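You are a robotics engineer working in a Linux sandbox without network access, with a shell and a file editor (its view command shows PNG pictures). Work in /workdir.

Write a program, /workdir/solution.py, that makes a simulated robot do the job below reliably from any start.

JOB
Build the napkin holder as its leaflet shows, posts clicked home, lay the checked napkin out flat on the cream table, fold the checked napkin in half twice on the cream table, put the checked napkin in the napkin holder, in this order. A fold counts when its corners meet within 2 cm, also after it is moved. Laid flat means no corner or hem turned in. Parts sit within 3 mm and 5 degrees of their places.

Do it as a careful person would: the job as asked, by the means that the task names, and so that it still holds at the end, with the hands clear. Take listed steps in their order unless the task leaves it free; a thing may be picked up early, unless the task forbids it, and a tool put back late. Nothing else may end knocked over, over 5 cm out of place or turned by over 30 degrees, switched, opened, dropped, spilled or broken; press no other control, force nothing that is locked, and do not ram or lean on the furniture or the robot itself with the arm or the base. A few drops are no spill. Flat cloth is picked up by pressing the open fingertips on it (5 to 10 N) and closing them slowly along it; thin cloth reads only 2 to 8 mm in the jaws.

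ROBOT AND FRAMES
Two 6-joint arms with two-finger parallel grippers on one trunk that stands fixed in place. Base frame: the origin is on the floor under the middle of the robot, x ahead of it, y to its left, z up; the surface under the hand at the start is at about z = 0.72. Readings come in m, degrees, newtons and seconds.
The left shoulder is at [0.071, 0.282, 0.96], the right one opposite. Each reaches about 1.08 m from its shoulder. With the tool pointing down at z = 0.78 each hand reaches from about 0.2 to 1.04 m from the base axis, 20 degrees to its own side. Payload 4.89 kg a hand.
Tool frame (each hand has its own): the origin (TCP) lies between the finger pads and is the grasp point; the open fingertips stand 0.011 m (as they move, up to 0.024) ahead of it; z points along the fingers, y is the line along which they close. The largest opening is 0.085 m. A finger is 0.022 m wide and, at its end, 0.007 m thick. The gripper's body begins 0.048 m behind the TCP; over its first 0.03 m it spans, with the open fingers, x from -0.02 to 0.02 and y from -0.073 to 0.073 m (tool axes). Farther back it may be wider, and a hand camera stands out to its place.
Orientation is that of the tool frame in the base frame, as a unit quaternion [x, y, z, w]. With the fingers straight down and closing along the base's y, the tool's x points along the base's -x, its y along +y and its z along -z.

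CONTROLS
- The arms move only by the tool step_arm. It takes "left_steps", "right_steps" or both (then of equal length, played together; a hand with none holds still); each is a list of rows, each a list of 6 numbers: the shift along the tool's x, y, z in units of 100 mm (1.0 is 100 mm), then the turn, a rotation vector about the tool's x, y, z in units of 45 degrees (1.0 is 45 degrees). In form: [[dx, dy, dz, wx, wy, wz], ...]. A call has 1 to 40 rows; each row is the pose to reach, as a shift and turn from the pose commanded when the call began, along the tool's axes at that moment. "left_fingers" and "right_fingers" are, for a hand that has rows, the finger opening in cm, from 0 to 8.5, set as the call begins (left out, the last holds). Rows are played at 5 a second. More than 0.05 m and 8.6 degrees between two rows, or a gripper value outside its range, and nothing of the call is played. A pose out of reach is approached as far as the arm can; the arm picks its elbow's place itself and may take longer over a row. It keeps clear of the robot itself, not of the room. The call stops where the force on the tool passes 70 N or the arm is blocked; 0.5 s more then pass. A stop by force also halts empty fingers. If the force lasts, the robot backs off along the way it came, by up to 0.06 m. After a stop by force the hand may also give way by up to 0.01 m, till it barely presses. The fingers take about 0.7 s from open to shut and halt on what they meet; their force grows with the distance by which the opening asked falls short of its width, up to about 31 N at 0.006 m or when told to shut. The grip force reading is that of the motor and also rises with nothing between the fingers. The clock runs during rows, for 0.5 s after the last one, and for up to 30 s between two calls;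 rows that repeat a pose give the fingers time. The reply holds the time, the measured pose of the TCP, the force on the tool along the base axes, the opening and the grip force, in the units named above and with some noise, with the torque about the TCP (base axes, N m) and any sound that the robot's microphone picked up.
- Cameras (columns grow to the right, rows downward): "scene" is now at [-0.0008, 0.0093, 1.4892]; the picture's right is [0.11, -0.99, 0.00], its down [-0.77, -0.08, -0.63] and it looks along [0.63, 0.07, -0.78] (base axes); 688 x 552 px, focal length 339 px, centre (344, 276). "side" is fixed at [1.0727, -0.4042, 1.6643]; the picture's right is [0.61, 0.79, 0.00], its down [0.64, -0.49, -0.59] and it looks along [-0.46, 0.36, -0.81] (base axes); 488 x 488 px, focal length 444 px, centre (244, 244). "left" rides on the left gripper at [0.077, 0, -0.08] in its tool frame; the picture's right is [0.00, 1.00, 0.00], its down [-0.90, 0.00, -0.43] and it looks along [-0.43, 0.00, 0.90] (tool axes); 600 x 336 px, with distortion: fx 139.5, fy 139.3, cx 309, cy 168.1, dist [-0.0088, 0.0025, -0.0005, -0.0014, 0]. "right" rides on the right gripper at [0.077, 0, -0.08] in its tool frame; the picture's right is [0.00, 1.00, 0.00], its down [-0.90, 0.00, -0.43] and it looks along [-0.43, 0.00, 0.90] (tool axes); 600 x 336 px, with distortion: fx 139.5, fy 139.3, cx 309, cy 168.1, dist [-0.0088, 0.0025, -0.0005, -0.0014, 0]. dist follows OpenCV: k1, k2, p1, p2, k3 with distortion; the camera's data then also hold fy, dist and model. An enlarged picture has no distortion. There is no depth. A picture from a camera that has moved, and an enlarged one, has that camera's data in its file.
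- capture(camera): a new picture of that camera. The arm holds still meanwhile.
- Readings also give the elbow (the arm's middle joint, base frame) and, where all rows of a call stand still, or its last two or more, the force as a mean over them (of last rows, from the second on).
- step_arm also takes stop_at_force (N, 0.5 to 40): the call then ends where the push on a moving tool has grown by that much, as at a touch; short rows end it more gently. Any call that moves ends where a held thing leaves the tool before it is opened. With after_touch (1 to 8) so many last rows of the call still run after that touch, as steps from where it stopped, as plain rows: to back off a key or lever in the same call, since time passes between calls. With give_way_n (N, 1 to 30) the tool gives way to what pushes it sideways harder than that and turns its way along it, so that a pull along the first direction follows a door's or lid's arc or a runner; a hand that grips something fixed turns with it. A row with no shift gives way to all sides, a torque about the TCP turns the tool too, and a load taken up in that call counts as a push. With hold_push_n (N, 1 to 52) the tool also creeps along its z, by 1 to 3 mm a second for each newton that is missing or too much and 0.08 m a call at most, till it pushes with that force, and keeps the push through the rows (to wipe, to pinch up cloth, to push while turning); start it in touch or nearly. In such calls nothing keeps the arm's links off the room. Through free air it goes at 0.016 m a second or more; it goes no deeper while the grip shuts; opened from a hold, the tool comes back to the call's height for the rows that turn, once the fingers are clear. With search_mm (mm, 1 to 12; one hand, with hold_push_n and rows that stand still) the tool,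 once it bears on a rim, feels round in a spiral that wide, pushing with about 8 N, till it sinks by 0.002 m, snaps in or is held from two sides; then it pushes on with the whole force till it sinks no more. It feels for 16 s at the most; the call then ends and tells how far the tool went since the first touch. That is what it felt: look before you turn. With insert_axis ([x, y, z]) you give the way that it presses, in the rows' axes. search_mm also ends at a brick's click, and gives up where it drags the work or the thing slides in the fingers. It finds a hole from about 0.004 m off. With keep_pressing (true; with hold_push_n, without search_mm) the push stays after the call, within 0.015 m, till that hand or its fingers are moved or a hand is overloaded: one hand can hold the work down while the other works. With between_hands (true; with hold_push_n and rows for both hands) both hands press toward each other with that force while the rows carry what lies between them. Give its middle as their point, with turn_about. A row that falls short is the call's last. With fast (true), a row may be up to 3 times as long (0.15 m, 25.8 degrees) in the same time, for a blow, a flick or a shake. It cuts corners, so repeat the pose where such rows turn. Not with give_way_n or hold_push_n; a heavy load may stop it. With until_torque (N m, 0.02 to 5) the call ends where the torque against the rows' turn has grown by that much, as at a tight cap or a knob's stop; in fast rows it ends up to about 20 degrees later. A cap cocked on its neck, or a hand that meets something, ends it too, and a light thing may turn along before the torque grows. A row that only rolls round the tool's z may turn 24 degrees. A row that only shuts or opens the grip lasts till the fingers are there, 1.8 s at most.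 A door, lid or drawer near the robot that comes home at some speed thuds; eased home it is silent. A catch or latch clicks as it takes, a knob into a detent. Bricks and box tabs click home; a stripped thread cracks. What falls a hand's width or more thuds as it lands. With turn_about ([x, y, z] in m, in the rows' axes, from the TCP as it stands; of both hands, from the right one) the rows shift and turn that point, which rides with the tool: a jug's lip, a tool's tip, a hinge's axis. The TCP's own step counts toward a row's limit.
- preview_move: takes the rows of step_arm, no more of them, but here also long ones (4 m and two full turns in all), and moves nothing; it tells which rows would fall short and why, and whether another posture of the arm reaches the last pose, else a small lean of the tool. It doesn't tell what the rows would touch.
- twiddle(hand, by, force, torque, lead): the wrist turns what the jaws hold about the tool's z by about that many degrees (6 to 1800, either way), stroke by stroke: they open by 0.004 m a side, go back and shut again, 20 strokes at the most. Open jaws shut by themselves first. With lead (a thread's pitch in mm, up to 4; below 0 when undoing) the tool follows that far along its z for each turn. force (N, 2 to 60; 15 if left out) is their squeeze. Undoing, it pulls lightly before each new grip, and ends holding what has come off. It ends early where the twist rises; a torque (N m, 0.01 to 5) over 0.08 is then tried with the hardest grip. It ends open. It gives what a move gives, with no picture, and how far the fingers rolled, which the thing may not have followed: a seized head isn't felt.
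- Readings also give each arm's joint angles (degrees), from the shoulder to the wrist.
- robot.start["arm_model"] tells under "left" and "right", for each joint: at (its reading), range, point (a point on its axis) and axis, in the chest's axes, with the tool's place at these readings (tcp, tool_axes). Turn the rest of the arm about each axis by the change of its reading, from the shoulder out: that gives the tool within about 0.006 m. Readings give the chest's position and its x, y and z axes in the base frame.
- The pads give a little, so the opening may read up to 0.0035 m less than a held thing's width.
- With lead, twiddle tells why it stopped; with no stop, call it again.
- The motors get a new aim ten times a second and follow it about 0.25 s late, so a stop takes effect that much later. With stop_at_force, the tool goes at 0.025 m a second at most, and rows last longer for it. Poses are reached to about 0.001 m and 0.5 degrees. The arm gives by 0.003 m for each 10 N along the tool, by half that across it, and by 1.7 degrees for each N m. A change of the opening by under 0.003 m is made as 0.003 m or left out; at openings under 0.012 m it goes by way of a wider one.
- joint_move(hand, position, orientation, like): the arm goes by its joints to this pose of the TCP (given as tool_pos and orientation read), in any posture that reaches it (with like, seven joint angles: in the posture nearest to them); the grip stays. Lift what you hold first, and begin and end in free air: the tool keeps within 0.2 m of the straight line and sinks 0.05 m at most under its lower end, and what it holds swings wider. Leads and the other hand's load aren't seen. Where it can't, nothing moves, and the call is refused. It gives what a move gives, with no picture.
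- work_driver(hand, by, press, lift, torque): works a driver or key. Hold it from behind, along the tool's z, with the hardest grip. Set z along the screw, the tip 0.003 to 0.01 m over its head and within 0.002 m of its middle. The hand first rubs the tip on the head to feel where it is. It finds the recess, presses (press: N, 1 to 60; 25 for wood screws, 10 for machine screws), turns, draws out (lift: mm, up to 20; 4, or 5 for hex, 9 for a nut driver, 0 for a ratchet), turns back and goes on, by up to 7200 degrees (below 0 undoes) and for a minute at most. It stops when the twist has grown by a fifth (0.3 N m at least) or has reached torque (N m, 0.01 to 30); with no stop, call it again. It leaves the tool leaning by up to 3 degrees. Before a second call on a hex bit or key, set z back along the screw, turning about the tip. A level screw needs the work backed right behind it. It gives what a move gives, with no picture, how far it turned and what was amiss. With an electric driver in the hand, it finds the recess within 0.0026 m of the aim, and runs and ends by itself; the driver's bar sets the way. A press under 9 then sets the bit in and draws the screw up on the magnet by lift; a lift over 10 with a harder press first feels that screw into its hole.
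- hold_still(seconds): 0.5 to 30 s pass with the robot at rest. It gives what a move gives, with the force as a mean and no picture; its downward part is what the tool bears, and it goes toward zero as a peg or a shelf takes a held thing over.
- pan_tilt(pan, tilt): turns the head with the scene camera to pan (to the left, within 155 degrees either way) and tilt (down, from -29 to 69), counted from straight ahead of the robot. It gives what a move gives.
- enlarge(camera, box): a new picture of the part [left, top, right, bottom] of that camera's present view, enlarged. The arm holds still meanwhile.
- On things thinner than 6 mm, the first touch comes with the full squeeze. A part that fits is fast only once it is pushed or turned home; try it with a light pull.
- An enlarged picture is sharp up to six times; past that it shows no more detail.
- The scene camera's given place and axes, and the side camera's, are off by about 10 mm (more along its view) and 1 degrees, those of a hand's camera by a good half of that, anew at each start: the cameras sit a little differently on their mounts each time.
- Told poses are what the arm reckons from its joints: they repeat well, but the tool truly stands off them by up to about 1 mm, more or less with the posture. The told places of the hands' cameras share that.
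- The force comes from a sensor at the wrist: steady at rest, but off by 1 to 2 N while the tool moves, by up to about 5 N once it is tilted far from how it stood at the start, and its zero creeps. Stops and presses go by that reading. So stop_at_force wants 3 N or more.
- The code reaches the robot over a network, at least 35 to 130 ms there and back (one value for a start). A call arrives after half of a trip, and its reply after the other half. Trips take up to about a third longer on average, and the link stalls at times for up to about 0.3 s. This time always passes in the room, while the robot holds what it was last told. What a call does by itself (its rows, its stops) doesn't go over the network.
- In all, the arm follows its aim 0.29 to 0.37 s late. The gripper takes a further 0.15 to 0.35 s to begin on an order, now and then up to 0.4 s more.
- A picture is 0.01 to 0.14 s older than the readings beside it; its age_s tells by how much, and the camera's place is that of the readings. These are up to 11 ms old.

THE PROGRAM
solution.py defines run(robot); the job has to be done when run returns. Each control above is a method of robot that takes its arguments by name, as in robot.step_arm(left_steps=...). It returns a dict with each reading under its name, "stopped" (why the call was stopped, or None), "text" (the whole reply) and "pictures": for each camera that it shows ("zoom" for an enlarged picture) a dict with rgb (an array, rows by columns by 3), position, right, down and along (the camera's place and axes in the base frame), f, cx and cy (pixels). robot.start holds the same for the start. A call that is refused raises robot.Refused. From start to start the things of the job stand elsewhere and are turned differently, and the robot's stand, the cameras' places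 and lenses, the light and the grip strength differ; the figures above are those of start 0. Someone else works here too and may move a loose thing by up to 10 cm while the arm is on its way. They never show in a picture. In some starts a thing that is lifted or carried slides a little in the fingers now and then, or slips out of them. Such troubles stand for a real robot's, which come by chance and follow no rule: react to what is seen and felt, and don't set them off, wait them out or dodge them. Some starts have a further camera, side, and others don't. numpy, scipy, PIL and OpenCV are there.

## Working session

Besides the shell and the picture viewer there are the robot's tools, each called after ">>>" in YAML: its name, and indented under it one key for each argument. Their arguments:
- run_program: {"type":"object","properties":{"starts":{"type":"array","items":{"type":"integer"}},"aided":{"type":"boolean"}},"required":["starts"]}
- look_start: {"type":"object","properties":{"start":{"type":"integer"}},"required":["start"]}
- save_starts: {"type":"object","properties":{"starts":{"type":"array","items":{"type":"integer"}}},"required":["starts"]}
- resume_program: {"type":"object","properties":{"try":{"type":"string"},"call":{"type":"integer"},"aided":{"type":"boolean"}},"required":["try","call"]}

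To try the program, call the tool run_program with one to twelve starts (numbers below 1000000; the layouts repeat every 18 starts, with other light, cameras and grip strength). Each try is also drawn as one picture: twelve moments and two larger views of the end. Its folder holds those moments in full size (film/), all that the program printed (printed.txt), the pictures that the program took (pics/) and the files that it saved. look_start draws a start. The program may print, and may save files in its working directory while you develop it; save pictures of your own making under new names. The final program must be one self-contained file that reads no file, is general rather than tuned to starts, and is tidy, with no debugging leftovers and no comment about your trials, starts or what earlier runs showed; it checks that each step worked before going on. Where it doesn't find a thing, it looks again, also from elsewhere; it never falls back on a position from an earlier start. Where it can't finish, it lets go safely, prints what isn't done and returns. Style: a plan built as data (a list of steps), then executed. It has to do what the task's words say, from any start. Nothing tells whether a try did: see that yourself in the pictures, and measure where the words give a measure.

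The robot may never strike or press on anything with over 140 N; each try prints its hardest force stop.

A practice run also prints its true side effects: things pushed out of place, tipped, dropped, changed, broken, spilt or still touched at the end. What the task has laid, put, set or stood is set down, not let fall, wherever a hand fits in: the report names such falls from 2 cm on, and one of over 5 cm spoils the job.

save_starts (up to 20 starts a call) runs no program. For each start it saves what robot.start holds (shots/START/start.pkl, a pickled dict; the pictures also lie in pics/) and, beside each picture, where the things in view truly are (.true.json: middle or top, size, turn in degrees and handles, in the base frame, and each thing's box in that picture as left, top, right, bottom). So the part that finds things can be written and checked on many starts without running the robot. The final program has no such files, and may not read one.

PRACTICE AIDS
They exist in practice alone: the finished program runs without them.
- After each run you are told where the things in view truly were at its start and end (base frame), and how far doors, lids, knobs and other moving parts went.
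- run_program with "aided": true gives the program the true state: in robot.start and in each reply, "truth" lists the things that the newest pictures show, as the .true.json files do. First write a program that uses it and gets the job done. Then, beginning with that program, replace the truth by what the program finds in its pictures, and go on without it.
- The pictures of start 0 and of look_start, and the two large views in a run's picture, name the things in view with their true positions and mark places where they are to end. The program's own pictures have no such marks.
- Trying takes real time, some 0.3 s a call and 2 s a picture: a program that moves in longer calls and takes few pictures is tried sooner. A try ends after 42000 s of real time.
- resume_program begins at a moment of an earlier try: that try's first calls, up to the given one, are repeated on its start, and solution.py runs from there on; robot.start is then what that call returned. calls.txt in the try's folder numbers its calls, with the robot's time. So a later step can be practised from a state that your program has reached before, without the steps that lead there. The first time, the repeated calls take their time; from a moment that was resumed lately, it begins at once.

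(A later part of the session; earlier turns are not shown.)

```bash
cd /workdir && for s in 72 73 75 77; do echo "=== $s"; grep -E ">> " runs/060_start$s/log.txt | cut -c1-190 | tail -70; done
```

```text
=== 72
   >> cloth 65 #430 a=0.777 box=0.330x0.272 gap=0.059 open=0.74 top=0.747  d=[182, 319, 192, 304, 372, 354] z=[4, 1, 0, 8]
   >> round [('l', [0.758, -0.019], -43, 0), ('r', [0.479, -0.036], 43, 0)]
   >> plan sq 1.41 1.25   None bite 0.05 spin -2 way -90 run 0.09 [0.642  0.0458]
   >> pinch [(0.002, 11.2), (0.0028, 27.1)]
   >> span 0.264 0.28
   >> laid o 0.002 [[812, 179, 5], [800, -78, 1], [507, -93, 3], [477, 167, 1]] d [257, 293, 262, 335, 409, 405] tool [[-6, 22, 30]]
   >> laid o 0.0028 [[812, 179, 5], [800, -78, 1], [507, -93, 3], [477, 167, 1]] d [257, 293, 262, 335, 409, 405] tool [[-3, 0, 25]]
   >> cloth 66 #452 a=0.848 box=0.332x0.287 gap=0.049 open=0.82 top=0.74  d=[251, 302, 260, 330, 405, 407] z=[7, 3, 1, 1]
   >> sweep [('l', [0.523, 0.132], 52, 0)]
   >> sweep [('l', [0.766, 0.14], -40, 0)]
   >> sweep [('l', [0.51, -0.064], -14, 0)]
   >> sweep [('l', [0.795, -0.049], 13, 0)]
   >> sweep [('l', [0.691, -0.048], 1, 0)]
   >> cloth 67 #484 a=0.886 box=0.340x0.300 gap=0.039 open=0.85 top=0.736  d=[254, 326, 270, 328, 426, 412] z=[4, 1, 1, 1]
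   >> round [('l', [0.803, 0.121], 43, 0), ('r', [0.525, 0.124], -47, 0)]
   >> plan sq -0.12 0.32 flip  None bite 0.05 spin 0 way -90 run 0.09 [0.642  0.0458]
   >> pinch [(0.0024, 39.4), (0.0016, 35.1)]
   >> span 0.262 0.272
   >> laid o 0.0024 [[807, -77, 16], [807, 117, 20], [540, 140, 8], [511, -61, 3]] d [194, 268, 203, 297, 344, 346] tool [[-35, -6, 14]]
   >> laid o 0.0016 [[807, -77, 16], [807, 117, 20], [540, 140, 8], [511, -61, 3]] d [194, 268, 203, 297, 344, 346] tool [[22, 23, 27]]
   >> cloth 68 #505 a=0.710 box=0.306x0.274 gap=0.083 open=0.68 top=0.745  d=[182, 269, 196, 297, 336, 344] z=[6, 20, 9, 1]
   >> round [('l', [0.535, 0.12], 128, 0), ('r', [0.784, 0.096], 42, 0)]
   >> plan sq 1.09 0.97   None bite 0.05 spin 0 way 90 run 0.09 [0.602  0.1158]
   >> pinch [(0.0016, 40.4), (0.002, 34.1)]
   >> span 0.234 0.249
   >> laid o 0.0016 [[769, -36, 1], [723, 244, 33], [478, 272, 28], [437, -15, 7]] d [286, 247, 291, 333, 425, 387] tool [[-6, 0, 1]]
   >> laid o 0.002 [[769, -36, 1], [723, 244, 33], [478, 272, 28], [437, -15, 7]] d [286, 247, 291, 333, 425, 387] tool [[-2, -1, 0]]
   >> cloth 69 #527 a=0.925 box=0.334x0.329 gap=0.021 open=0.9 top=0.745  d=[303, 303, 323, 329, 464, 423] z=[1, 25, 1, 7]
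   >> sweep [('l', [0.735, 0.237], -31, 0)]
   >> sweep [('l', [0.488, 0.28], 61, 0)]
   >> sweep [('l', [0.557, 0.241], -2, 0)]
   >> sweep [('l', [0.484, 0.014], -54, 0)]
   >> sweep [('l', [0.729, 0.007], 37, 0)]
   >> cloth 70 #559 a=0.966 box=0.338x0.335 gap=0.012 open=0.93 top=0.74  d=[313, 329, 335, 320, 471, 444] z=[1, 20, 1, 7]
   >> sweep [('l', [0.754, 0.312], -31, 0)]
   >> sweep [('l', [0.492, 0.081], -64, 0)]
   >> cloth 71 #573 a=1.004 box=0.339x0.334 gap=0.005 open=0.97 top=0.734  d=[329, 328, 335, 332, 471, 464] z=[1, 14, 1, 7]
   >> STEP fold the napkin in half 2335
   >> fold [('l', [0.748, 0.203], -3, 0), ('r', [0.478, 0.22], -3, 0)]
   >> plan 0.81 spin 4 way 90 lean 35 [0.642  0.0458]
   >> unmoved 0 61
   >> pinch [(0.0076, 37.9), (0.002, 30.6)]
   >> shut o 0.0076 [[771, 57, 1], [788, 334, 14], [457, 361, 1], [439, 86, 7]] d [278, 332, 276, 333, 437, 428] tool []
   >> shut o 0.002 [[771, 57, 1], [788, 334, 14], [457, 361, 1], [439, 86, 7]] d [278, 332, 276, 333, 437, 428] tool []
   >> span 0.272 0.284
   >> hang o 0.0076 [[767, 198, 29], [770, 230, 46], [442, 232, 44], [441, 199, 46]] d [36, 328, 33, 326, 327, 330] tool []
   >> down o 0.0072 [[800, -44, 1], [801, -33, 1], [468, -25, 2], [468, -28, 9]] d [11, 333, 8, 332, 333, 333] tool []
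   >> cloth 72 #594 a=0.491 box=0.338x0.163 open=0.49 top=0.74  d=[11, 333, 8, 332, 333, 333] z=[1, 1, 2, 9]
   >> STEP fold the napkin in half again 2488
   >> fold [('l', [0.637, 0.108], -91, 0), ('r', [0.635, -0.016], 89, 15)]
   >> plan 0.84 spin 1 way 0 lean 35 [0.642  0.0458]
   >> unmoved 0 46
   >> pinch [(0.0028, 40.1), (0.0028, 40.2)]
   >> shut o 0.0028 [[772, -38, 1], [773, -26, 1], [498, -24, 2], [500, -29, 8]] d [12, 275, 8, 272, 274, 273] tool []
   >> shut o 0.0028 [[772, -38, 1], [773, -26, 1], [498, -24, 2], [500, -29, 8]] d [12, 275, 8, 272, 274, 273] tool []
   >> hang o 0.0028 [[651, -43, 48], [627, -13, 40], [620, -21, 41], [606, -34, 52]] d [39, 11, 22, 46, 39, 32] tool []
   >> down o 0.0028 [[582, -46, 7], [565, -21, 1], [562, -22, 1], [567, -36, 10]] d [31, 3, 17, 18, 32, 18] tool []
   >> cloth 73 #614 a=0.255 box=0.172x0.171 open=0.26 top=0.744  d=[31, 4, 17, 18, 32, 17] z=[7, 1, 1, 7]
   >> STEP put the napkin in the holder 2651
   >> holder [0.6556 0.8802] 0.1 0.93
   >> pic 74 holder
   >> stow [('r', [0.719, 0.042], 89, 3)]
   >> plan 0.13 spin 1 way 0
   >> unmoved 0 46
   >> pinch [(0.0044, 12.3)]
   >> shut o 0.0044 [[562, -29, 6], [550, -2, 1], [546, -2, 3], [553, -18, 13]] d [30, 4, 20, 16, 32, 20] tool []
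   >> hang o 0.0028 [[492, -458, 65], [477, -432, 65], [472, -437, 66], [456, -427, 70]] d [30, 7, 19, 48, 29, 22] tool []
   >> in o 0.0032 [[559, -465, 17], [557, -438, 24], [556, -436, 26], [559, -430, 31]] d [28, 3, 8, 38, 31, 11] tool []
   >> cloth 75 #633 a=0.270 box=0.189x0.174 open=0.25 top=0.764  d=[28, 3, 9, 37, 30, 10] z=[17, 24, 25, 30]
   >> STEP take the hands away 2823
=== 73
   >> pinch [(0.0029, 36.3), (0.0016, 25.4)]
   >> pinch [(0.0029, 36.9)]
   >> pinch [(0.0029, 26.7)]
   >> span 0.278 0.291
   >> laid o 0.0029 [[576, 189, 4], [819, 219, 10], [575, 192, 12], [583, -113, 31]] d [245, 245, 306, 303, 9, 408] tool [[24, 0, 26], [27, 2, 18]]
   >> laid o 0.0016 [[576, 189, 5], [819, 219, 10], [575, 192, 13], [583, -113, 31]] d [245, 246, 306, 303, 9, 408] tool [[-2, 0, 0]]
   >> cloth 61 #330 a=0.439 box=0.336x0.248 open=0.43 top=0.752  d=[248, 238, 320, 306, 18, 411] z=[2, 10, 8, 19]
   >> round [('l', [0.594, 0.182], -51, 0), ('r', [0.588, -0.097], 64, 0)]
   >> plan sq 1.08 0.83  apex left bite 0.04 spin 0 way 180 run 0.01 [0.7284 0.029 ]
   >> pinch [(0.0029, 30.3), (0.0016, 22.5)]
   >> pinch [(0.0029, 32.1)]
   >> pinch [(0.0029, 36.9)]
   >> span 0.268 0.281
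   >> laid o 0.0029 [[579, 178, 11], [811, 187, 5], [575, 183, 19], [582, -114, 37]] d [232, 236, 298, 293, 10, 380] tool [[18, 1, 19], [24, 1, 11]]
   >> laid o 0.0016 [[579, 178, 11], [811, 187, 5], [575, 183, 19], [582, -114, 37]] d [232, 236, 298, 293, 10, 380] tool [[10, 1, -7]]
   >> cloth 62 #369 a=0.415 box=0.316x0.253 open=0.4 top=0.757  d=[240, 235, 308, 295, 17, 387] z=[4, 5, 14, 16]
   >> round [('l', [0.586, 0.169], -47, 0), ('r', [0.588, -0.109], 55, 0)]
   >> plan sq 1.08 0.83  apex left bite 0.04 spin -1 way 180 run 0.01 [0.7284 0.029 ]
   >> pinch [(0.0029, 25.1), (0.0072, 28.0)]
   >> pinch [(0.0024, 36.9)]
   >> pinch [(0.0029, 29.8)]
   >> span 0.265 0.288
   >> laid o 0.0029 [[581, 178, 19], [833, 209, 5], [576, 184, 30], [575, -121, 25]] d [254, 259, 305, 299, 13, 419] tool [[13, 1, 12], [20, 1, 1]]
   >> laid o 0.0072 [[581, 178, 19], [833, 209, 5], [576, 184, 30], [575, -121, 25]] d [254, 259, 305, 299, 13, 419] tool [[15, 3, 5]]
   >> cloth 63 #408 a=0.415 box=0.335x0.265 open=0.4 top=0.752  d=[258, 259, 304, 297, 12, 419] z=[11, 5, 20, 20]
   >> round [('l', [0.809, 0.178], 25, 0)]
   >> plan cone -0.58 -0.75   None bite 0.05 spin -115 way -90 run 0.09 [0.7284 0.029 ]
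   >> pinch [(0.0024, 34.1)]
   >> cloth 64 #421 a=0.451 box=0.423x0.187 open=0.43 top=0.749  d=[319, 208, 242, 204, 115, 425] z=[8, 4, 1, 11]
   >> round [('l', [0.653, 0.178], -61, 0), ('r', [0.733, -0.177], 83, 0)]
   >> plan tri 1.98 1.92   None bite 0.05 spin -12 way 0 run 0.09 [0.7284 0.029 ]
   >> pinch [(0.0019, 34.5), (0.0024, 29.3)]
   >> span 0.354 0.413
   >> cloth 65 #440 a=0.485 box=0.448x0.194 open=0.45 top=0.746  d=[244, 240, 282, 242, 46, 438] z=[1, 1, 10, 11]
   >> round [('l', [0.852, 0.216], -87, 0), ('r', [0.858, -0.169], 86, 0)]
   >> plan tri 1.95 1.9   None bite 0.05 spin -1 way 0 run 0.09 [0.7284 0.029 ]
   >> pinch [(0.0019, 23.1), (0.0024, 31.4)]
   >> span 0.374 0.424
   >> cloth 66 #459 a=0.492 box=0.327x0.324 open=0.46 top=0.741  d=[308, 273, 310, 323, 37, 439] z=[1, 1, 1, 6]
   >> round [('l', [0.848, 0.217], 68, 0), ('r', [0.649, 0.016], -3, 0)]
   >> plan sq 1.11 0.79  apex right bite 0.04 spin 46 way 180 run 0.01 [0.7284 0.029 ]
   >> pinch [(0.0072, 28.8), (0.0024, 25.4)]
   >> pinch [(0.0019, 31.2)]
   >> span 0.269 0.292
   >> laid o 0.0079 [[573, -131, 15], [840, -129, 10], [872, 181, 1], [577, 189, 30]] d [267, 312, 297, 320, 432, 413] tool [[-18, 2, 0]]
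   >> laid o 0.0019 [[573, -132, 15], [840, -129, 10], [872, 181, 1], [577, 189, 30]] d [267, 312, 297, 321, 433, 413] tool [[25, -1, 16]]
   >> cloth 67 #489 a=0.814 box=0.327x0.312 gap=0.056 open=0.77 top=0.747  d=[273, 310, 316, 322, 438, 424] z=[1, 10, 1, 8]
   >> sweep [('l', [0.592, 0.148], 41, 0)]
   >> sweep [('l', [0.838, 0.15], -47, 0)]
   >> sweep [('l', [0.609, -0.093], -44, 0)]
   >> sweep [('l', [0.791, -0.092], 69, 40)]
   >> sweep [('l', [0.69, -0.039], 0, 0)]
   >> cloth 68 #521 a=0.838 box=0.329x0.325 gap=0.048 open=0.8 top=0.749  d=[304, 292, 324, 325, 461, 417] z=[1, 6, 7, 4]
   >> round [('l', [0.849, 0.138], 52, 0), ('r', [0.559, 0.12], -40, 0)]
   >> plan sq -0.31 0.27 flip  None bite 0.04 spin -3 way -90 run 0.09 [0.7284 0.029 ]
   >> pinch [(0.0019, 27.1), (0.0016, 31.6)]
   >> TROUBLE the cloth has slipped from the fingers
   >> pic 69 no napkin
   >> pic 70 no napkin
   >> pic 71 no napkin
   >> pic 72 no napkin
   >> pic 73 no napkin
   >> TROUBLE the napkin does not show on the table
   >> STEP lay the napkin out flat 2684
   >> pic 74 no napkin
   >> pic 75 no napkin
   >> pic 76 no napkin
   >> pic 77 no napkin
   >> pic 78 no napkin
   >> TROUBLE the napkin does not show on the table
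=== 75
   >> sweep [('l', [0.518, -0.06], -47, 0)]
   >> sweep [('l', [0.75, -0.085], 56, 0)]
   >> sweep [('l', [0.75, 0.003], 89, 0)]
   >> cloth 68 #470 a=0.926 box=0.335x0.313 gap=0.026 open=0.89 top=0.742  d=[294, 331, 282, 320, 440, 429] z=[1, 1, 1, 4]
   >> sweep [('l', [0.807, 0.186], -64, 0)]
   >> sweep [('l', [0.584, 0.173], 60, 0)]
   >> cloth 69 #484 a=0.936 box=0.334x0.316 gap=0.025 open=0.9 top=0.734  d=[277, 333, 295, 326, 433, 440] z=[1, 1, 1, 1]
   >> round [('l', [0.568, 0.213], -54, 0), ('r', [0.554, -0.068], 42, 0)]
   >> plan sq 0.7 0.33   None bite 0.05 spin -87 way 90 run 0.09 [0.6299 0.1294]
   >> pinch [(0.002, 35.7), (0.002, 35.6)]
   >> span 0.269 0.277
   >> laid o 0.0016 [[806, 35, 1], [790, 285, 21], [482, 295, 8], [480, 7, 1]] d [251, 308, 288, 327, 415, 417] tool [[29, 4, 9]]
   >> laid o 0.002 [[806, 35, 1], [790, 285, 21], [482, 295, 8], [480, 7, 1]] d [251, 308, 288, 327, 415, 417] tool [[28, 7, 23]]
   >> cloth 70 #506 a=0.889 box=0.338x0.305 gap=0.029 open=0.86 top=0.734  d=[270, 312, 287, 327, 421, 427] z=[1, 12, 1, 1]
   >> sweep [('l', [0.511, 0.269], 58, 0)]
   >> sweep [('l', [0.757, 0.259], -33, 0)]
   >> sweep [('l', [0.502, 0.027], -22, 0)]
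   >> sweep [('l', [0.785, 0.038], 24, 0)]
   >> sweep [('l', [0.686, 0.037], 1, 0)]
   >> cloth 71 #538 a=0.911 box=0.338x0.309 gap=0.030 open=0.88 top=0.735  d=[278, 325, 291, 331, 433, 436] z=[1, 3, 1, 1]
   >> round [('l', [0.771, 0.262], 46, 0), ('r', [0.494, 0.249], -43, 0)]
   >> plan sq 0.59 0.31   None bite 0.05 spin -4 way 90 run 0.05 [0.6299 0.0594]
   >> pinch [(0.002, 11.6), (0.002, 23.1)]
   >> span 0.265 0.278
   >> laid o 0.002 [[795, -37, 1], [782, 218, 21], [475, 231, 4], [464, -58, 1]] d [256, 308, 289, 332, 417, 422] tool [[-26, 6, 10]]
   >> laid o 0.002 [[795, -37, 1], [782, 218, 21], [475, 230, 4], [464, -58, 1]] d [256, 308, 288, 332, 417, 422] tool [[32, 3, 25]]
   >> cloth 72 #560 a=0.882 box=0.340x0.310 gap=0.034 open=0.85 top=0.737  d=[262, 302, 295, 332, 413, 430] z=[1, 14, 1, 1]
   >> sweep [('r', [0.517, 0.208], 59, 0)]
   >> sweep [('l', [0.749, 0.194], -50, 0)]
   >> sweep [('l', [0.484, -0.035], -19, 0)]
   >> sweep [('l', [0.777, -0.028], 15, 0)]
   >> sweep [('l', [0.672, -0.035], 0, 0)]
   >> cloth 73 #594 a=0.908 box=0.335x0.313 gap=0.033 open=0.88 top=0.735  d=[275, 329, 296, 333, 431, 443] z=[1, 2, 1, 1]
   >> round [('l', [0.528, 0.186], -51, 0), ('r', [0.5, -0.074], 43, 0)]
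   >> plan sq 0.92 0.52   None bite 0.05 spin -84 way 90 run 0.05 [0.6299 0.0594]
   >> pinch [(0.002, 23.6), (0.0008, 16.2)]
   >> TROUBLE the hands did not get there: stopped in row 15 (right hand): the held thing left the tool; the commanded pose is now the measured one
   >> cloth 74 #612 a=0.165 box=0.176x0.136 open=0.16 top=0.779  d=[91, 43, 41, 90, 74, 73] z=[1, 22, 31, 8]
   >> round [('l', [0.649, -0.003], -32, 0)]
   >> plan cone 3.95 3.87   None bite 0.05 spin -58 way -90 run 0.09 [0.6299 0.0594]
   >> pinch [(0.0076, 30.7)]
   >> cloth 75 #625 a=0.495 box=0.342x0.245 open=0.47 top=0.76  d=[289, 87, 224, 179, 318, 154] z=[14, 0, 3, 16]
   >> round [('l', [0.7, 0.113], 31, 0), ('r', [0.629, -0.136], 83, 0)]
   >> plan sq 1.66 1.4  apex left bite 0.05 spin -71 way -90 run 0.09 [0.6299 0.0594]
   >> pinch [(0.0072, 11.3), (0.002, 22.3)]
   >> pinch [(0.0032, 39.4)]
   >> pinch [(0.0032, 40.5)]
   >> span 0.248 0.265
   >> laid o 0.0032 [[786, 98, 12], [480, 101, 1], [527, -51, 5], [746, -67, 26]] d [306, 159, 221, 170, 299, 316] tool [[16, 1, 6]]
   >> laid o 0.002 [[786, 98, 13], [480, 101, 1], [527, -51, 5], [746, -67, 26]] d [306, 159, 221, 170, 299, 316] tool [[-28, 29, 25]]
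   >> cloth 76 #665 a=0.629 box=0.323x0.257 gap=0.093 open=0.6 top=0.757  d=[309, 203, 223, 189, 338, 316] z=[11, 2, 5, 20]
   >> round [('l', [0.496, 0.061], -52, 0), ('r', [0.755, 0.091], 37, 0)]
   >> plan sq 0.82 0.65   None bite 0.05 spin -4 way 90 run 0.09 [0.6299 0.0594]
   >> pinch [(0.0016, 35.7), (0.0024, 37.2)]
   >> span 0.243 0.258
   >> laid o 0.0016 [[779, 215, 24], [489, 220, 23], [508, -52, 0], [765, -61, 1]] d [290, 274, 257, 277, 381, 394] tool [[28, 4, 6]]
   >> laid o 0.0024 [[779, 215, 24], [489, 220, 23], [508, -52, 0], [765, -61, 1]] d [290, 274, 257, 277, 381, 394] tool [[-25, -2, 12]]
   >> cloth 77 #687 a=0.844 box=0.328x0.312 gap=0.037 open=0.81 top=0.747  d=[300, 282, 257, 284, 388, 405] z=[16, 12, 1, 1]
   >> sweep [('l', [0.747, 0.197], -51, 0)]
   >> sweep [('l', [0.513, 0.196], 49, 0)]
   >> sweep [('l', [0.62, 0.177], -12, 0)]
   >> sweep [('l', [0.522, -0.046], -51, 0)]
   >> sweep [('l', [0.746, -0.035], 39, 0)]
   >> cloth 78 #719 a=0.979 box=0.337x0.333 gap=0.016 open=0.94 top=0.735  d=[311, 324, 312, 307, 452, 434] z=[14, 13, 12, 1]
   >> sweep [('l', [0.75, 0.238], -53, 0)]
   >> sweep [('l', [0.524, 0.264], 65, 0)]
   >> sweep [('l', [0.741, -0.016], 50, 0)]
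   >> cloth 79 #739 a=0.996 box=0.337x0.334 gap=0.017 open=0.95 top=0.733  d=[326, 326, 310, 311, 461, 439] z=[13, 8, 12, 1]
   >> sweep [('l', [0.747, 0.008], 50, 0)]
   >> cloth 80 #747 a=0.990 box=0.336x0.333 gap=0.011 open=0.96 top=0.733  d=[324, 329, 315, 312, 462, 443] z=[11, 8, 9, 1]
=== 77
   >> cloth 59 #269 a=0.355 box=0.402x0.147 open=0.35 top=0.766  d=[123, 175, 231, 274, 84, 394] z=[1, 4, 3, 1]
   >> round [('l', [0.659, 0.184], -87, 0), ('r', [0.675, -0.16], 73, 0)]
   >> plan tri 2.1 2.07   None bite 0.05 spin -1 way 0 run 0.09 [0.6804 0.0237]
   >> pinch [(0.0015, 39.5), (0.0032, 7.9)]
   >> span 0.332 0.418
   >> cloth 60 #289 a=0.468 box=0.453x0.224 open=0.45 top=0.745  d=[311, 321, 292, 282, 15, 435] z=[1, 13, 2, 1]
   >> round [('l', [0.787, 0.229], 64, 0), ('r', [0.632, 0.012], 93, 0)]
   >> plan sq 1.05 0.79  apex right bite 0.04 spin -50 way 90 run 0.09 [0.6804 0.1637]
   >> pinch [(0.0076, 32.8), (0.0015, 40.2)]
   >> span 0.243 0.285
   >> laid o 0.0021 [[860, 33, 1], [840, 326, 26], [530, 295, 9], [544, -4, 11]] d [295, 312, 299, 318, 421, 444] tool [[-21, -2, 6]]
   >> laid o 0.0015 [[860, 33, 1], [840, 326, 26], [530, 295, 9], [544, -4, 11]] d [295, 312, 299, 318, 421, 444] tool [[4, 17, 21]]
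   >> cloth 61 #311 a=0.942 box=0.334x0.332 gap=0.028 open=0.91 top=0.74  d=[323, 307, 310, 318, 429, 460] z=[1, 2, 1, 11]
   >> sweep [('l', [0.784, 0.322], -53, 0)]
   >> sweep [('l', [0.548, 0.289], 48, 0)]
   >> sweep [('l', [0.634, 0.28], 7, 0)]
   >> sweep [('l', [0.567, 0.045], -42, 0)]
   >> sweep [('l', [0.816, 0.075], 41, 0)]
   >> cloth 62 #343 a=0.939 box=0.332x0.330 gap=0.031 open=0.91 top=0.743  d=[327, 313, 285, 319, 434, 445] z=[1, 1, 1, 11]
   >> round [('l', [0.825, 0.357], -38, 0), ('r', [0.829, 0.099], 46, 8)]
   >> plan sq 0.47 0.36   None bite 0.04 spin 1 way 0 run 0.09 [0.6804 0.0237]
   >> pinch [(0.0021, 39.5), (0.0015, 39.4)]
   >> span 0.216 0.245
   >> laid o 0.0021 [[855, -98, 8], [814, 157, 1], [525, 174, 8], [548, -145, 11]] d [258, 290, 320, 311, 428, 403] tool [[14, 15, 29]]
   >> laid o 0.0015 [[855, -98, 7], [814, 157, 1], [525, 174, 8], [548, -145, 11]] d [258, 290, 320, 311, 428, 403] tool [[-17, -26, 26]]
   >> cloth 63 #364 a=0.960 box=0.338x0.325 gap=0.017 open=0.93 top=0.735  d=[323, 314, 319, 319, 461, 441] z=[4, 1, 8, 11]
   >> sweep [('l', [0.814, 0.145], -43, 0)]
   >> sweep [('l', [0.562, 0.135], 37, 0)]
   >> sweep [('l', [0.745, 0.128], 13, 0)]
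   >> sweep [('l', [0.578, -0.109], -51, 0)]
   >> sweep [('r', [0.825, -0.093], 36, 0)]
   >> cloth 64 #398 a=0.955 box=0.338x0.325 gap=0.014 open=0.92 top=0.734  d=[325, 317, 319, 311, 455, 444] z=[1, 1, 4, 11]
   >> round [('l', [0.864, 0.218], -37, 0), ('r', [0.855, -0.046], 41, 40)]
   >> plan sq 0.71 0.44   None bite 0.04 spin 0 way 0 run 0.09 [0.6804 0.0237]
   >> pinch [(0.0021, 33.6), (0.0, 15.9)]
   >> TROUBLE the fingers did not catch the cloth
   >> cloth 65 #415 a=0.978 box=0.338x0.334 gap=0.012 open=0.95 top=0.735  d=[328, 308, 318, 323, 467, 435] z=[8, 1, 9, 10]
   >> STEP fold the napkin in half 1471
   >> fold [('l', [0.877, 0.077], 3, 0), ('r', [0.606, 0.079], 3, 0)]
   >> plan 0.95 spin 0 way -90 lean 35 [0.6804 0.0237]
   >> unmoved 0 61
   >> pinch [(0.0021, 33.0), (0.0097, 37.8)]
   >> shut o 0.0021 [[919, -58, 1], [900, 205, 11], [578, 209, 9], [590, -60, 11]] d [264, 322, 269, 329, 433, 408] tool []
   >> shut o 0.0097 [[919, -58, 1], [900, 205, 11], [578, 209, 9], [590, -60, 11]] d [264, 322, 269, 329, 433, 408] tool []
   >> span 0.271 0.288
   >> hang o 0.0021 [[920, 74, 43], [884, 73, 19], [564, 92, 44], [595, 71, 36]] d [43, 322, 38, 325, 356, 290] tool []
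   >> down o 0.0021 [[863, 88, 1], [831, 115, 11], [505, 97, 9], [542, 107, 1]] d [43, 327, 39, 322, 358, 289] tool []
   >> cloth 66 #436 a=0.527 box=0.354x0.178 open=0.52 top=0.736  d=[43, 326, 38, 322, 357, 289] z=[1, 11, 9, 1]
   >> STEP fold the napkin in half again 1587
   >> fold [('l', [0.684, 0.09], -92, 8), ('r', [0.68, -0.037], 88, 0)]
   >> plan 0.6 spin 2 way 0 lean 35 [0.6804 0.0237]
   >> unmoved 0 54
   >> pinch [(0.0025, 39.6), (0.0025, 40.3)]
   >> shut o 0.0025 [[840, 82, 1], [803, 111, 9], [537, 90, 9], [562, 106, 1]] d [48, 267, 31, 279, 303, 241] tool []
   >> shut o 0.0025 [[840, 82, 1], [803, 111, 9], [537, 90, 9], [562, 106, 1]] d [48, 267, 31, 279, 303, 241] tool []
   >> hang o 0.0025 [[693, 89, 24], [695, 114, 64], [673, 83, 29], [688, 80, 34]] d [47, 52, 16, 14, 21, 46] tool []
   >> down o 0.0025 [[593, 90, 1], [635, 118, 7], [591, 86, 13], [593, 83, 1]] d [51, 55, 13, 7, 13, 55] tool []
   >> cloth 67 #456 a=0.281 box=0.189x0.186 open=0.27 top=0.743  d=[51, 54, 12, 7, 12, 55] z=[1, 6, 12, 1]
   >> STEP put the napkin in the holder 1734
   >> holder [0.5278 0.3406] -0.8 0.88
   >> pic 68 holder
   >> stow [('r', [0.764, 0.035], -85, 3)]
   >> plan 0.13 spin -5 way -1
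   >> unmoved 0 49
   >> pinch [(0.0029, 27.8)]
   >> shut o 0.0029 [[595, 97, 1], [638, 124, 8], [599, 99, 11], [594, 90, 1]] d [51, 46, 14, 7, 11, 56] tool []
   >> hang o 0.0029 [[557, -331, 62], [576, -345, 80], [519, -311, 82], [554, -337, 71]] d [30, 66, 45, 11, 47, 25] tool []
   >> in o 0.0029 [[625, -316, 13], [630, -340, 13], [648, -296, 13], [630, -319, 14]] d [25, 48, 29, 6, 30, 21] tool []
   >> cloth 69 #475 a=0.287 box=0.189x0.187 open=0.26 top=0.761  d=[23, 47, 29, 5, 30, 20] z=[13, 13, 13, 14]
   >> STEP take the hands away 1932
```

```bash
cd /workdir && cat src/core.py src/eye.py
```

```text
import collections
import functools
import itertools
import re

import cv2
import numpy as np
from scipy import ndimage, optimize
from scipy.spatial.transform import Rotation

HANDS = ("left", "right")
TABLE = 0.72
UP = np.array([0.0, 0.0, 1.0])
DOWN = np.diag([-1.0, 1.0, -1.0])
TIP = 0.024


class Trouble(Exception):
    """A step did not work out."""


# ---------------------------------------------------------------- geometry

def vec(*values):
    return np.array(values, float)


def norm(v):
    return float(np.linalg.norm(v))


def unit(v):
    return np.asarray(v, float) / max(norm(v), 1e-12)


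def at_height(p, z):
    return vec(p[0], p[1], z)


def heading(v):
    return float(np.degrees(np.arctan2(v[1], v[0])))


def direction(degrees):
    return vec(np.cos(np.radians(degrees)), np.sin(np.radians(degrees)), 0)


def wrap(degrees, period=360.0):
    return (degrees + period / 2) % period - period / 2


def rotation(rotvec):
    return cv2.Rodrigues(np.asarray(rotvec, float))[0]


def turn(axis, degrees):
    return rotation(unit(axis) * np.radians(degrees))


def pose(position, axes=None):
    frame = np.eye(4)
    frame[:3, 3] = position
    if axes is not None:
        frame[:3, :3] = axes
    return frame


def shifted(frame, shift):
    return pose(frame[:3, 3] + shift, frame[:3, :3])


def apply(frame, points):
    return np.asarray(points) @ frame[:3, :3].T + frame[:3, 3]


def facing(yaw, tilt=0.0, lean=0.0):
    """Tool axes: fingers down and the camera's back towards `yaw`; `tilt` swings the fingertips
    forward about the closing line, `lean` swings them to the left."""
    return turn(UP, yaw) @ turn((1, 0, 0), lean) @ turn((0, 1, 0), -tilt) @ DOWN


def swing_and_yaw(axes):
    pivot = np.cross(-UP, axes[:, 2])
    swing = unit(pivot) * np.arctan2(norm(pivot), -axes[2, 2])
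    return swing, heading(-(rotation(-swing) @ axes)[:, 0])


# ---------------------------------------------------------------- the arms

class Arm:
    """Closed-form inverse kinematics of one arm, elbow up, from the robot's own arm model."""

    def __init__(self, name, start):
        model = start["arm_model"][name]
        points = np.array(model["point"]) + start["chest position"]
        across = unit(model["axis"][1])
        flat = [p - across * (p @ across) for p in points]
        self.mirror = vec(1, -1 if name == "left" else 1, 1)
        self.root = points[0]
        self.upper, self.fore = norm(flat[3] - flat[1]), norm(flat[4] - flat[3])
        self.side = abs((points[5] - points[0]) @ across)
        self.wrist = abs((points[6] - points[5]) @ unit(model["axis"][5]))
        self.hand = abs((np.array(model["tcp"]) - model["point"][5]) @ unit(model["axis"][6]))
        self.limits = np.delete(np.array(model["range"]), 2, 0)

    def solve(self, frame):
        """Joint angles and the places of shoulder, elbow, forearm's end and two wrist joints."""
        x, z = frame[:3, 0] * self.mirror, frame[:3, 2] * self.mirror
        centre = (frame[:3, 3] - self.root) * self.mirror - z * self.hand
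        if np.hypot(*centre[:2]) < self.side + 0.05:
            return None
        pan = heading(centre) - np.degrees(np.arcsin(self.side / np.hypot(*centre[:2])))
        out, across = direction(pan), direction(pan + 90)
        link = unit(np.cross(z, across))
        end = centre - link * self.wrist - across * self.side
        bend = (end @ end - self.upper ** 2 - self.fore ** 2) / (2 * self.upper * self.fore)
        if abs(bend) >= 1:
            return None
        elbow = np.arccos(bend)
        lift = np.arctan2(end @ out, end[2]) - np.arctan2(self.fore * np.sin(elbow), self.upper + self.fore * bend)
        pitch = np.degrees(lift + elbow) - wrap(np.degrees(np.arctan2(link @ out, link[2])) - 90)
        roll = np.degrees(np.arctan2(np.cross(x, link) @ z, -x @ link))
        angles = vec(pan, np.degrees(lift), np.degrees(elbow), pitch, np.degrees(np.arccos(z @ across)), roll)
        knee = self.upper * (out * np.sin(lift) + UP * np.cos(lift))
        places = np.array([across * self.side, knee, end, end + across * self.side, centre])
        return angles, places * self.mirror + self.root

    def margin(self, frame):
        """Degrees left to the nearest joint limit or singular posture; below 0 if out of reach."""
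        solution = self.solve(frame)
        if solution is None:
            return -90.0
        q = solution[0]
        return float(min((q - self.limits[:, 0]).min(), (self.limits[:, 1] - q).min(),
                         q[2] - 10, q[4] - 20, 160 - q[4]))

    def yaw(self, frame):
        """The tool's yaw, counted so that a straight change of it keeps the last joint in range."""
        yaw = swing_and_yaw(frame[:3, :3])[1]
        solution = self.solve(frame)
        rough = heading(frame[:3, 3] - self.root) if solution is None else \
            (solution[0][0] - solution[0][5]) * self.mirror[1]
        return rough + wrap(yaw - rough)

    def line(self, begin, end):
        """The pose as a function of the share of the way, and the turn in degrees."""
        swings = [swing_and_yaw(f[:3, :3])[0] for f in (begin, end)]
        yaws = [self.yaw(f) for f in (begin, end)]

        def between(s):
            axes = rotation(swings[0] + s * (swings[1] - swings[0])) @ facing(yaws[0] + s * (yaws[1] - yaws[0]))
            return pose(begin[:3, 3] + s * (end[:3, 3] - begin[:3, 3]), axes)

        stops = [between(s)[:3, :3] for s in np.linspace(0, 1, 5)]
        return between, 4 * max(np.degrees(Rotation.from_matrix(a.T @ b).magnitude())
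                                for a, b in zip(stops, stops[1:]))


class Rig:
    """The robot's calls, in poses of the base frame."""

    def __init__(self, robot):
        self.robot = robot
        self.state, self.snaps = dict(robot.start), 0
        self.arms = {hand: Arm(hand, robot.start) for hand in HANDS}

    def call(self, name, **arguments):
        reply = getattr(self.robot, name)(**arguments)
        self.state.update(reply)
        self.snaps += bool(re.search(r"heard:.*(snap|click)", reply["text"]))
        return reply

    def tool(self, hand):
        return pose(self.state[hand + "_tool_pos"], Rotation.from_quat(self.state[hand + "_orientation"]).as_matrix())

    def place(self, hand):
        return np.array(self.state[hand + "_tool_pos"])

    def force(self, hand):
        return np.array(self.state[hand + "_ft_force"])

    def opening(self, hand):
        return self.state[hand + "_opening"]

    def rows(self, paths, speed):
        """Cut the hands' paths, which have equally many stops, into rows that they play together."""
        rows = {hand: [] for hand in paths}
        last = {hand: self.tool(hand) for hand in paths}
        for stops in zip(*paths.values()):
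            goal = dict(zip(paths, stops))
            lines = {hand: self.arms[hand].line(last[hand], goal[hand]) for hand in paths}
            count = max(max(norm(goal[h][:3, 3] - last[h][:3, 3]) * 5 / speed, lines[h][1] / 8.2) for h in paths)
            count = max(1, int(np.ceil(count - 0.02)))
            for hand in paths:
                rows[hand] += [lines[hand][0](k / count) for k in range(1, count + 1)]
            last = goal
        return rows

    def follow(self, paths, speed=0.24, fingers=None, rest=0, **options):
        """Move along straight pieces at `speed` (m/s); `fingers` is an opening in m."""
        rows = self.rows(paths, speed)
        rows = {hand: frames + frames[-1:] * rest for hand, frames in rows.items()}
        origin = {hand: self.tool(hand) for hand in paths}
        for first in range(0, len(next(iter(rows.values()))), 40):
            arguments = dict(options)
            for hand, frames in rows.items():
                steps = [np.linalg.inv(origin[hand]) @ frame for frame in frames[first:first + 40]]
                arguments[hand + "_steps"] = [
                    np.r_[s[:3, 3] * 10, Rotation.from_matrix(s[:3, :3]).as_rotvec() * 4 / np.pi].tolist()
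                    for s in steps]
                origin[hand] = origin[hand] @ steps[-1]
                if fingers is not None:
                    arguments[hand + "_fingers"] = 100 * float(fingers)
            reply = self.call("step_arm", **arguments)
            if reply["stopped"]:
                break
        return reply

    def move(self, hand, *stops, **options):
        return self.follow({hand: stops}, **options)

    def nudge(self, hand, shift, **options):
        return self.move(hand, shifted(self.tool(hand), shift), **options)

    def stay(self, hands, rows=2, fingers=None, **options):
        for hand in [hands] if isinstance(hands, str) else hands:
            options[hand + "_steps"] = [[0.0] * 6] * rows
            if fingers is not None:
                options[hand + "_fingers"] = 100 * float(fingers)
        return self.call("step_arm", **options)


# ---------------------------------------------------------------- pictures

class View:
    """An undistorted picture; `frame` holds the camera's place and its right, down and along axes."""

    def __init__(self, picture, trim=np.eye(4), white=None):
        self.rgb, self.white = picture["rgb"], white
        self.told = camera_frame(picture)
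        self.frame = self.told @ trim
        self.f, self.centre = picture["f"], vec(picture["cx"], picture["cy"]) - 0.5
        self.logs = np.log(cv2.GaussianBlur(self.rgb.astype(np.float32), (0, 0), 0.7) + 12)
        self.fingers = []

    @property
    def place(self):
        return self.frame[:3, 3]

    def project(self, points):
        local = (np.asarray(points) - self.place) @ self.frame[:3, :3]
        return self.centre + self.f * local[..., :2] / np.maximum(local[..., 2:], 1e-4)

    def scale(self, points):
        """Pixels to the metre at these points."""
        return self.f / np.maximum((points - self.place) @ self.frame[:3, 2], 0.02)

    def sample(self, pixels, image=None):
        """Colours at the pixels; NaN outside the picture."""
        image = self.rgb.astype(np.float32) if image is None else image
        grid = pixels.astype(np.float32).reshape(len(pixels), -1, 2)
        colours = cv2.remap(image, grid, None, cv2.INTER_LINEAR, borderValue=(np.nan,) * 3)
        return colours.reshape(pixels.shape[:-1] + image.shape[2:])


def camera_frame(picture):
    axes = np.column_stack([picture["right"], picture["down"], picture["along"]])
    return pose(picture["position"], Rotation.from_matrix(axes).as_matrix())


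class Eye:
    """The camera on one hand; `trim` corrects its told place and `white` is the table's tint in it."""

    def __init__(self, rig, hand):
        self.rig, self.hand = rig, hand
        self.lens = View(rig.robot.start["pictures"][hand])
        self.mount = np.linalg.inv(rig.tool(hand)) @ self.lens.told
        self.trim, self.white = np.eye(4), None

    def look(self, points=None):
        """An enlarged picture that takes in the points as far as it can, or else the whole view."""
        tool, size = self.rig.tool(self.hand), vec(*self.lens.rgb.shape[1::-1])
        low, high = vec(0, 0), size
        if points is not None:
            self.lens.frame = tool @ self.mount @ self.trim
            pixels = self.lens.project(points).clip(0, size)
            low, high = pixels.min(0), pixels.max(0)
        half = np.maximum((high - low) / 2, 24)
        middle = ((low + high) / 2).clip(half, size - half)
        box = np.r_[np.floor(middle - half), np.ceil(middle + half)].astype(int).tolist()
        picture = self.rig.call("enlarge", camera=self.hand, box=box)["pictures"]["zoom"]
        # The camera's place is reckoned from the tool's reading, so that the two can't disagree.
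        place = self.rig.place(self.hand) + camera_frame(picture)[:3, :3] @ self.mount[:3, :3].T @ self.mount[:3, 3]
        view = View({**picture, "position": place}, self.trim, self.white)
        view.fingers = [(fingers_shape(round(self.rig.opening(self.hand), 3)), tool)]
        if self.white is None:
            view.white = self.white = table_white(view)
        return view

    def aim(self, target, distance, axes, slope=0.2):
        """The tool pose with these axes whose camera sees the target, at that slope towards the fingers."""
        return pose(target - axes @ (unit((-slope, 0, 1)) * distance + self.mount[:3, 3]), axes)
```

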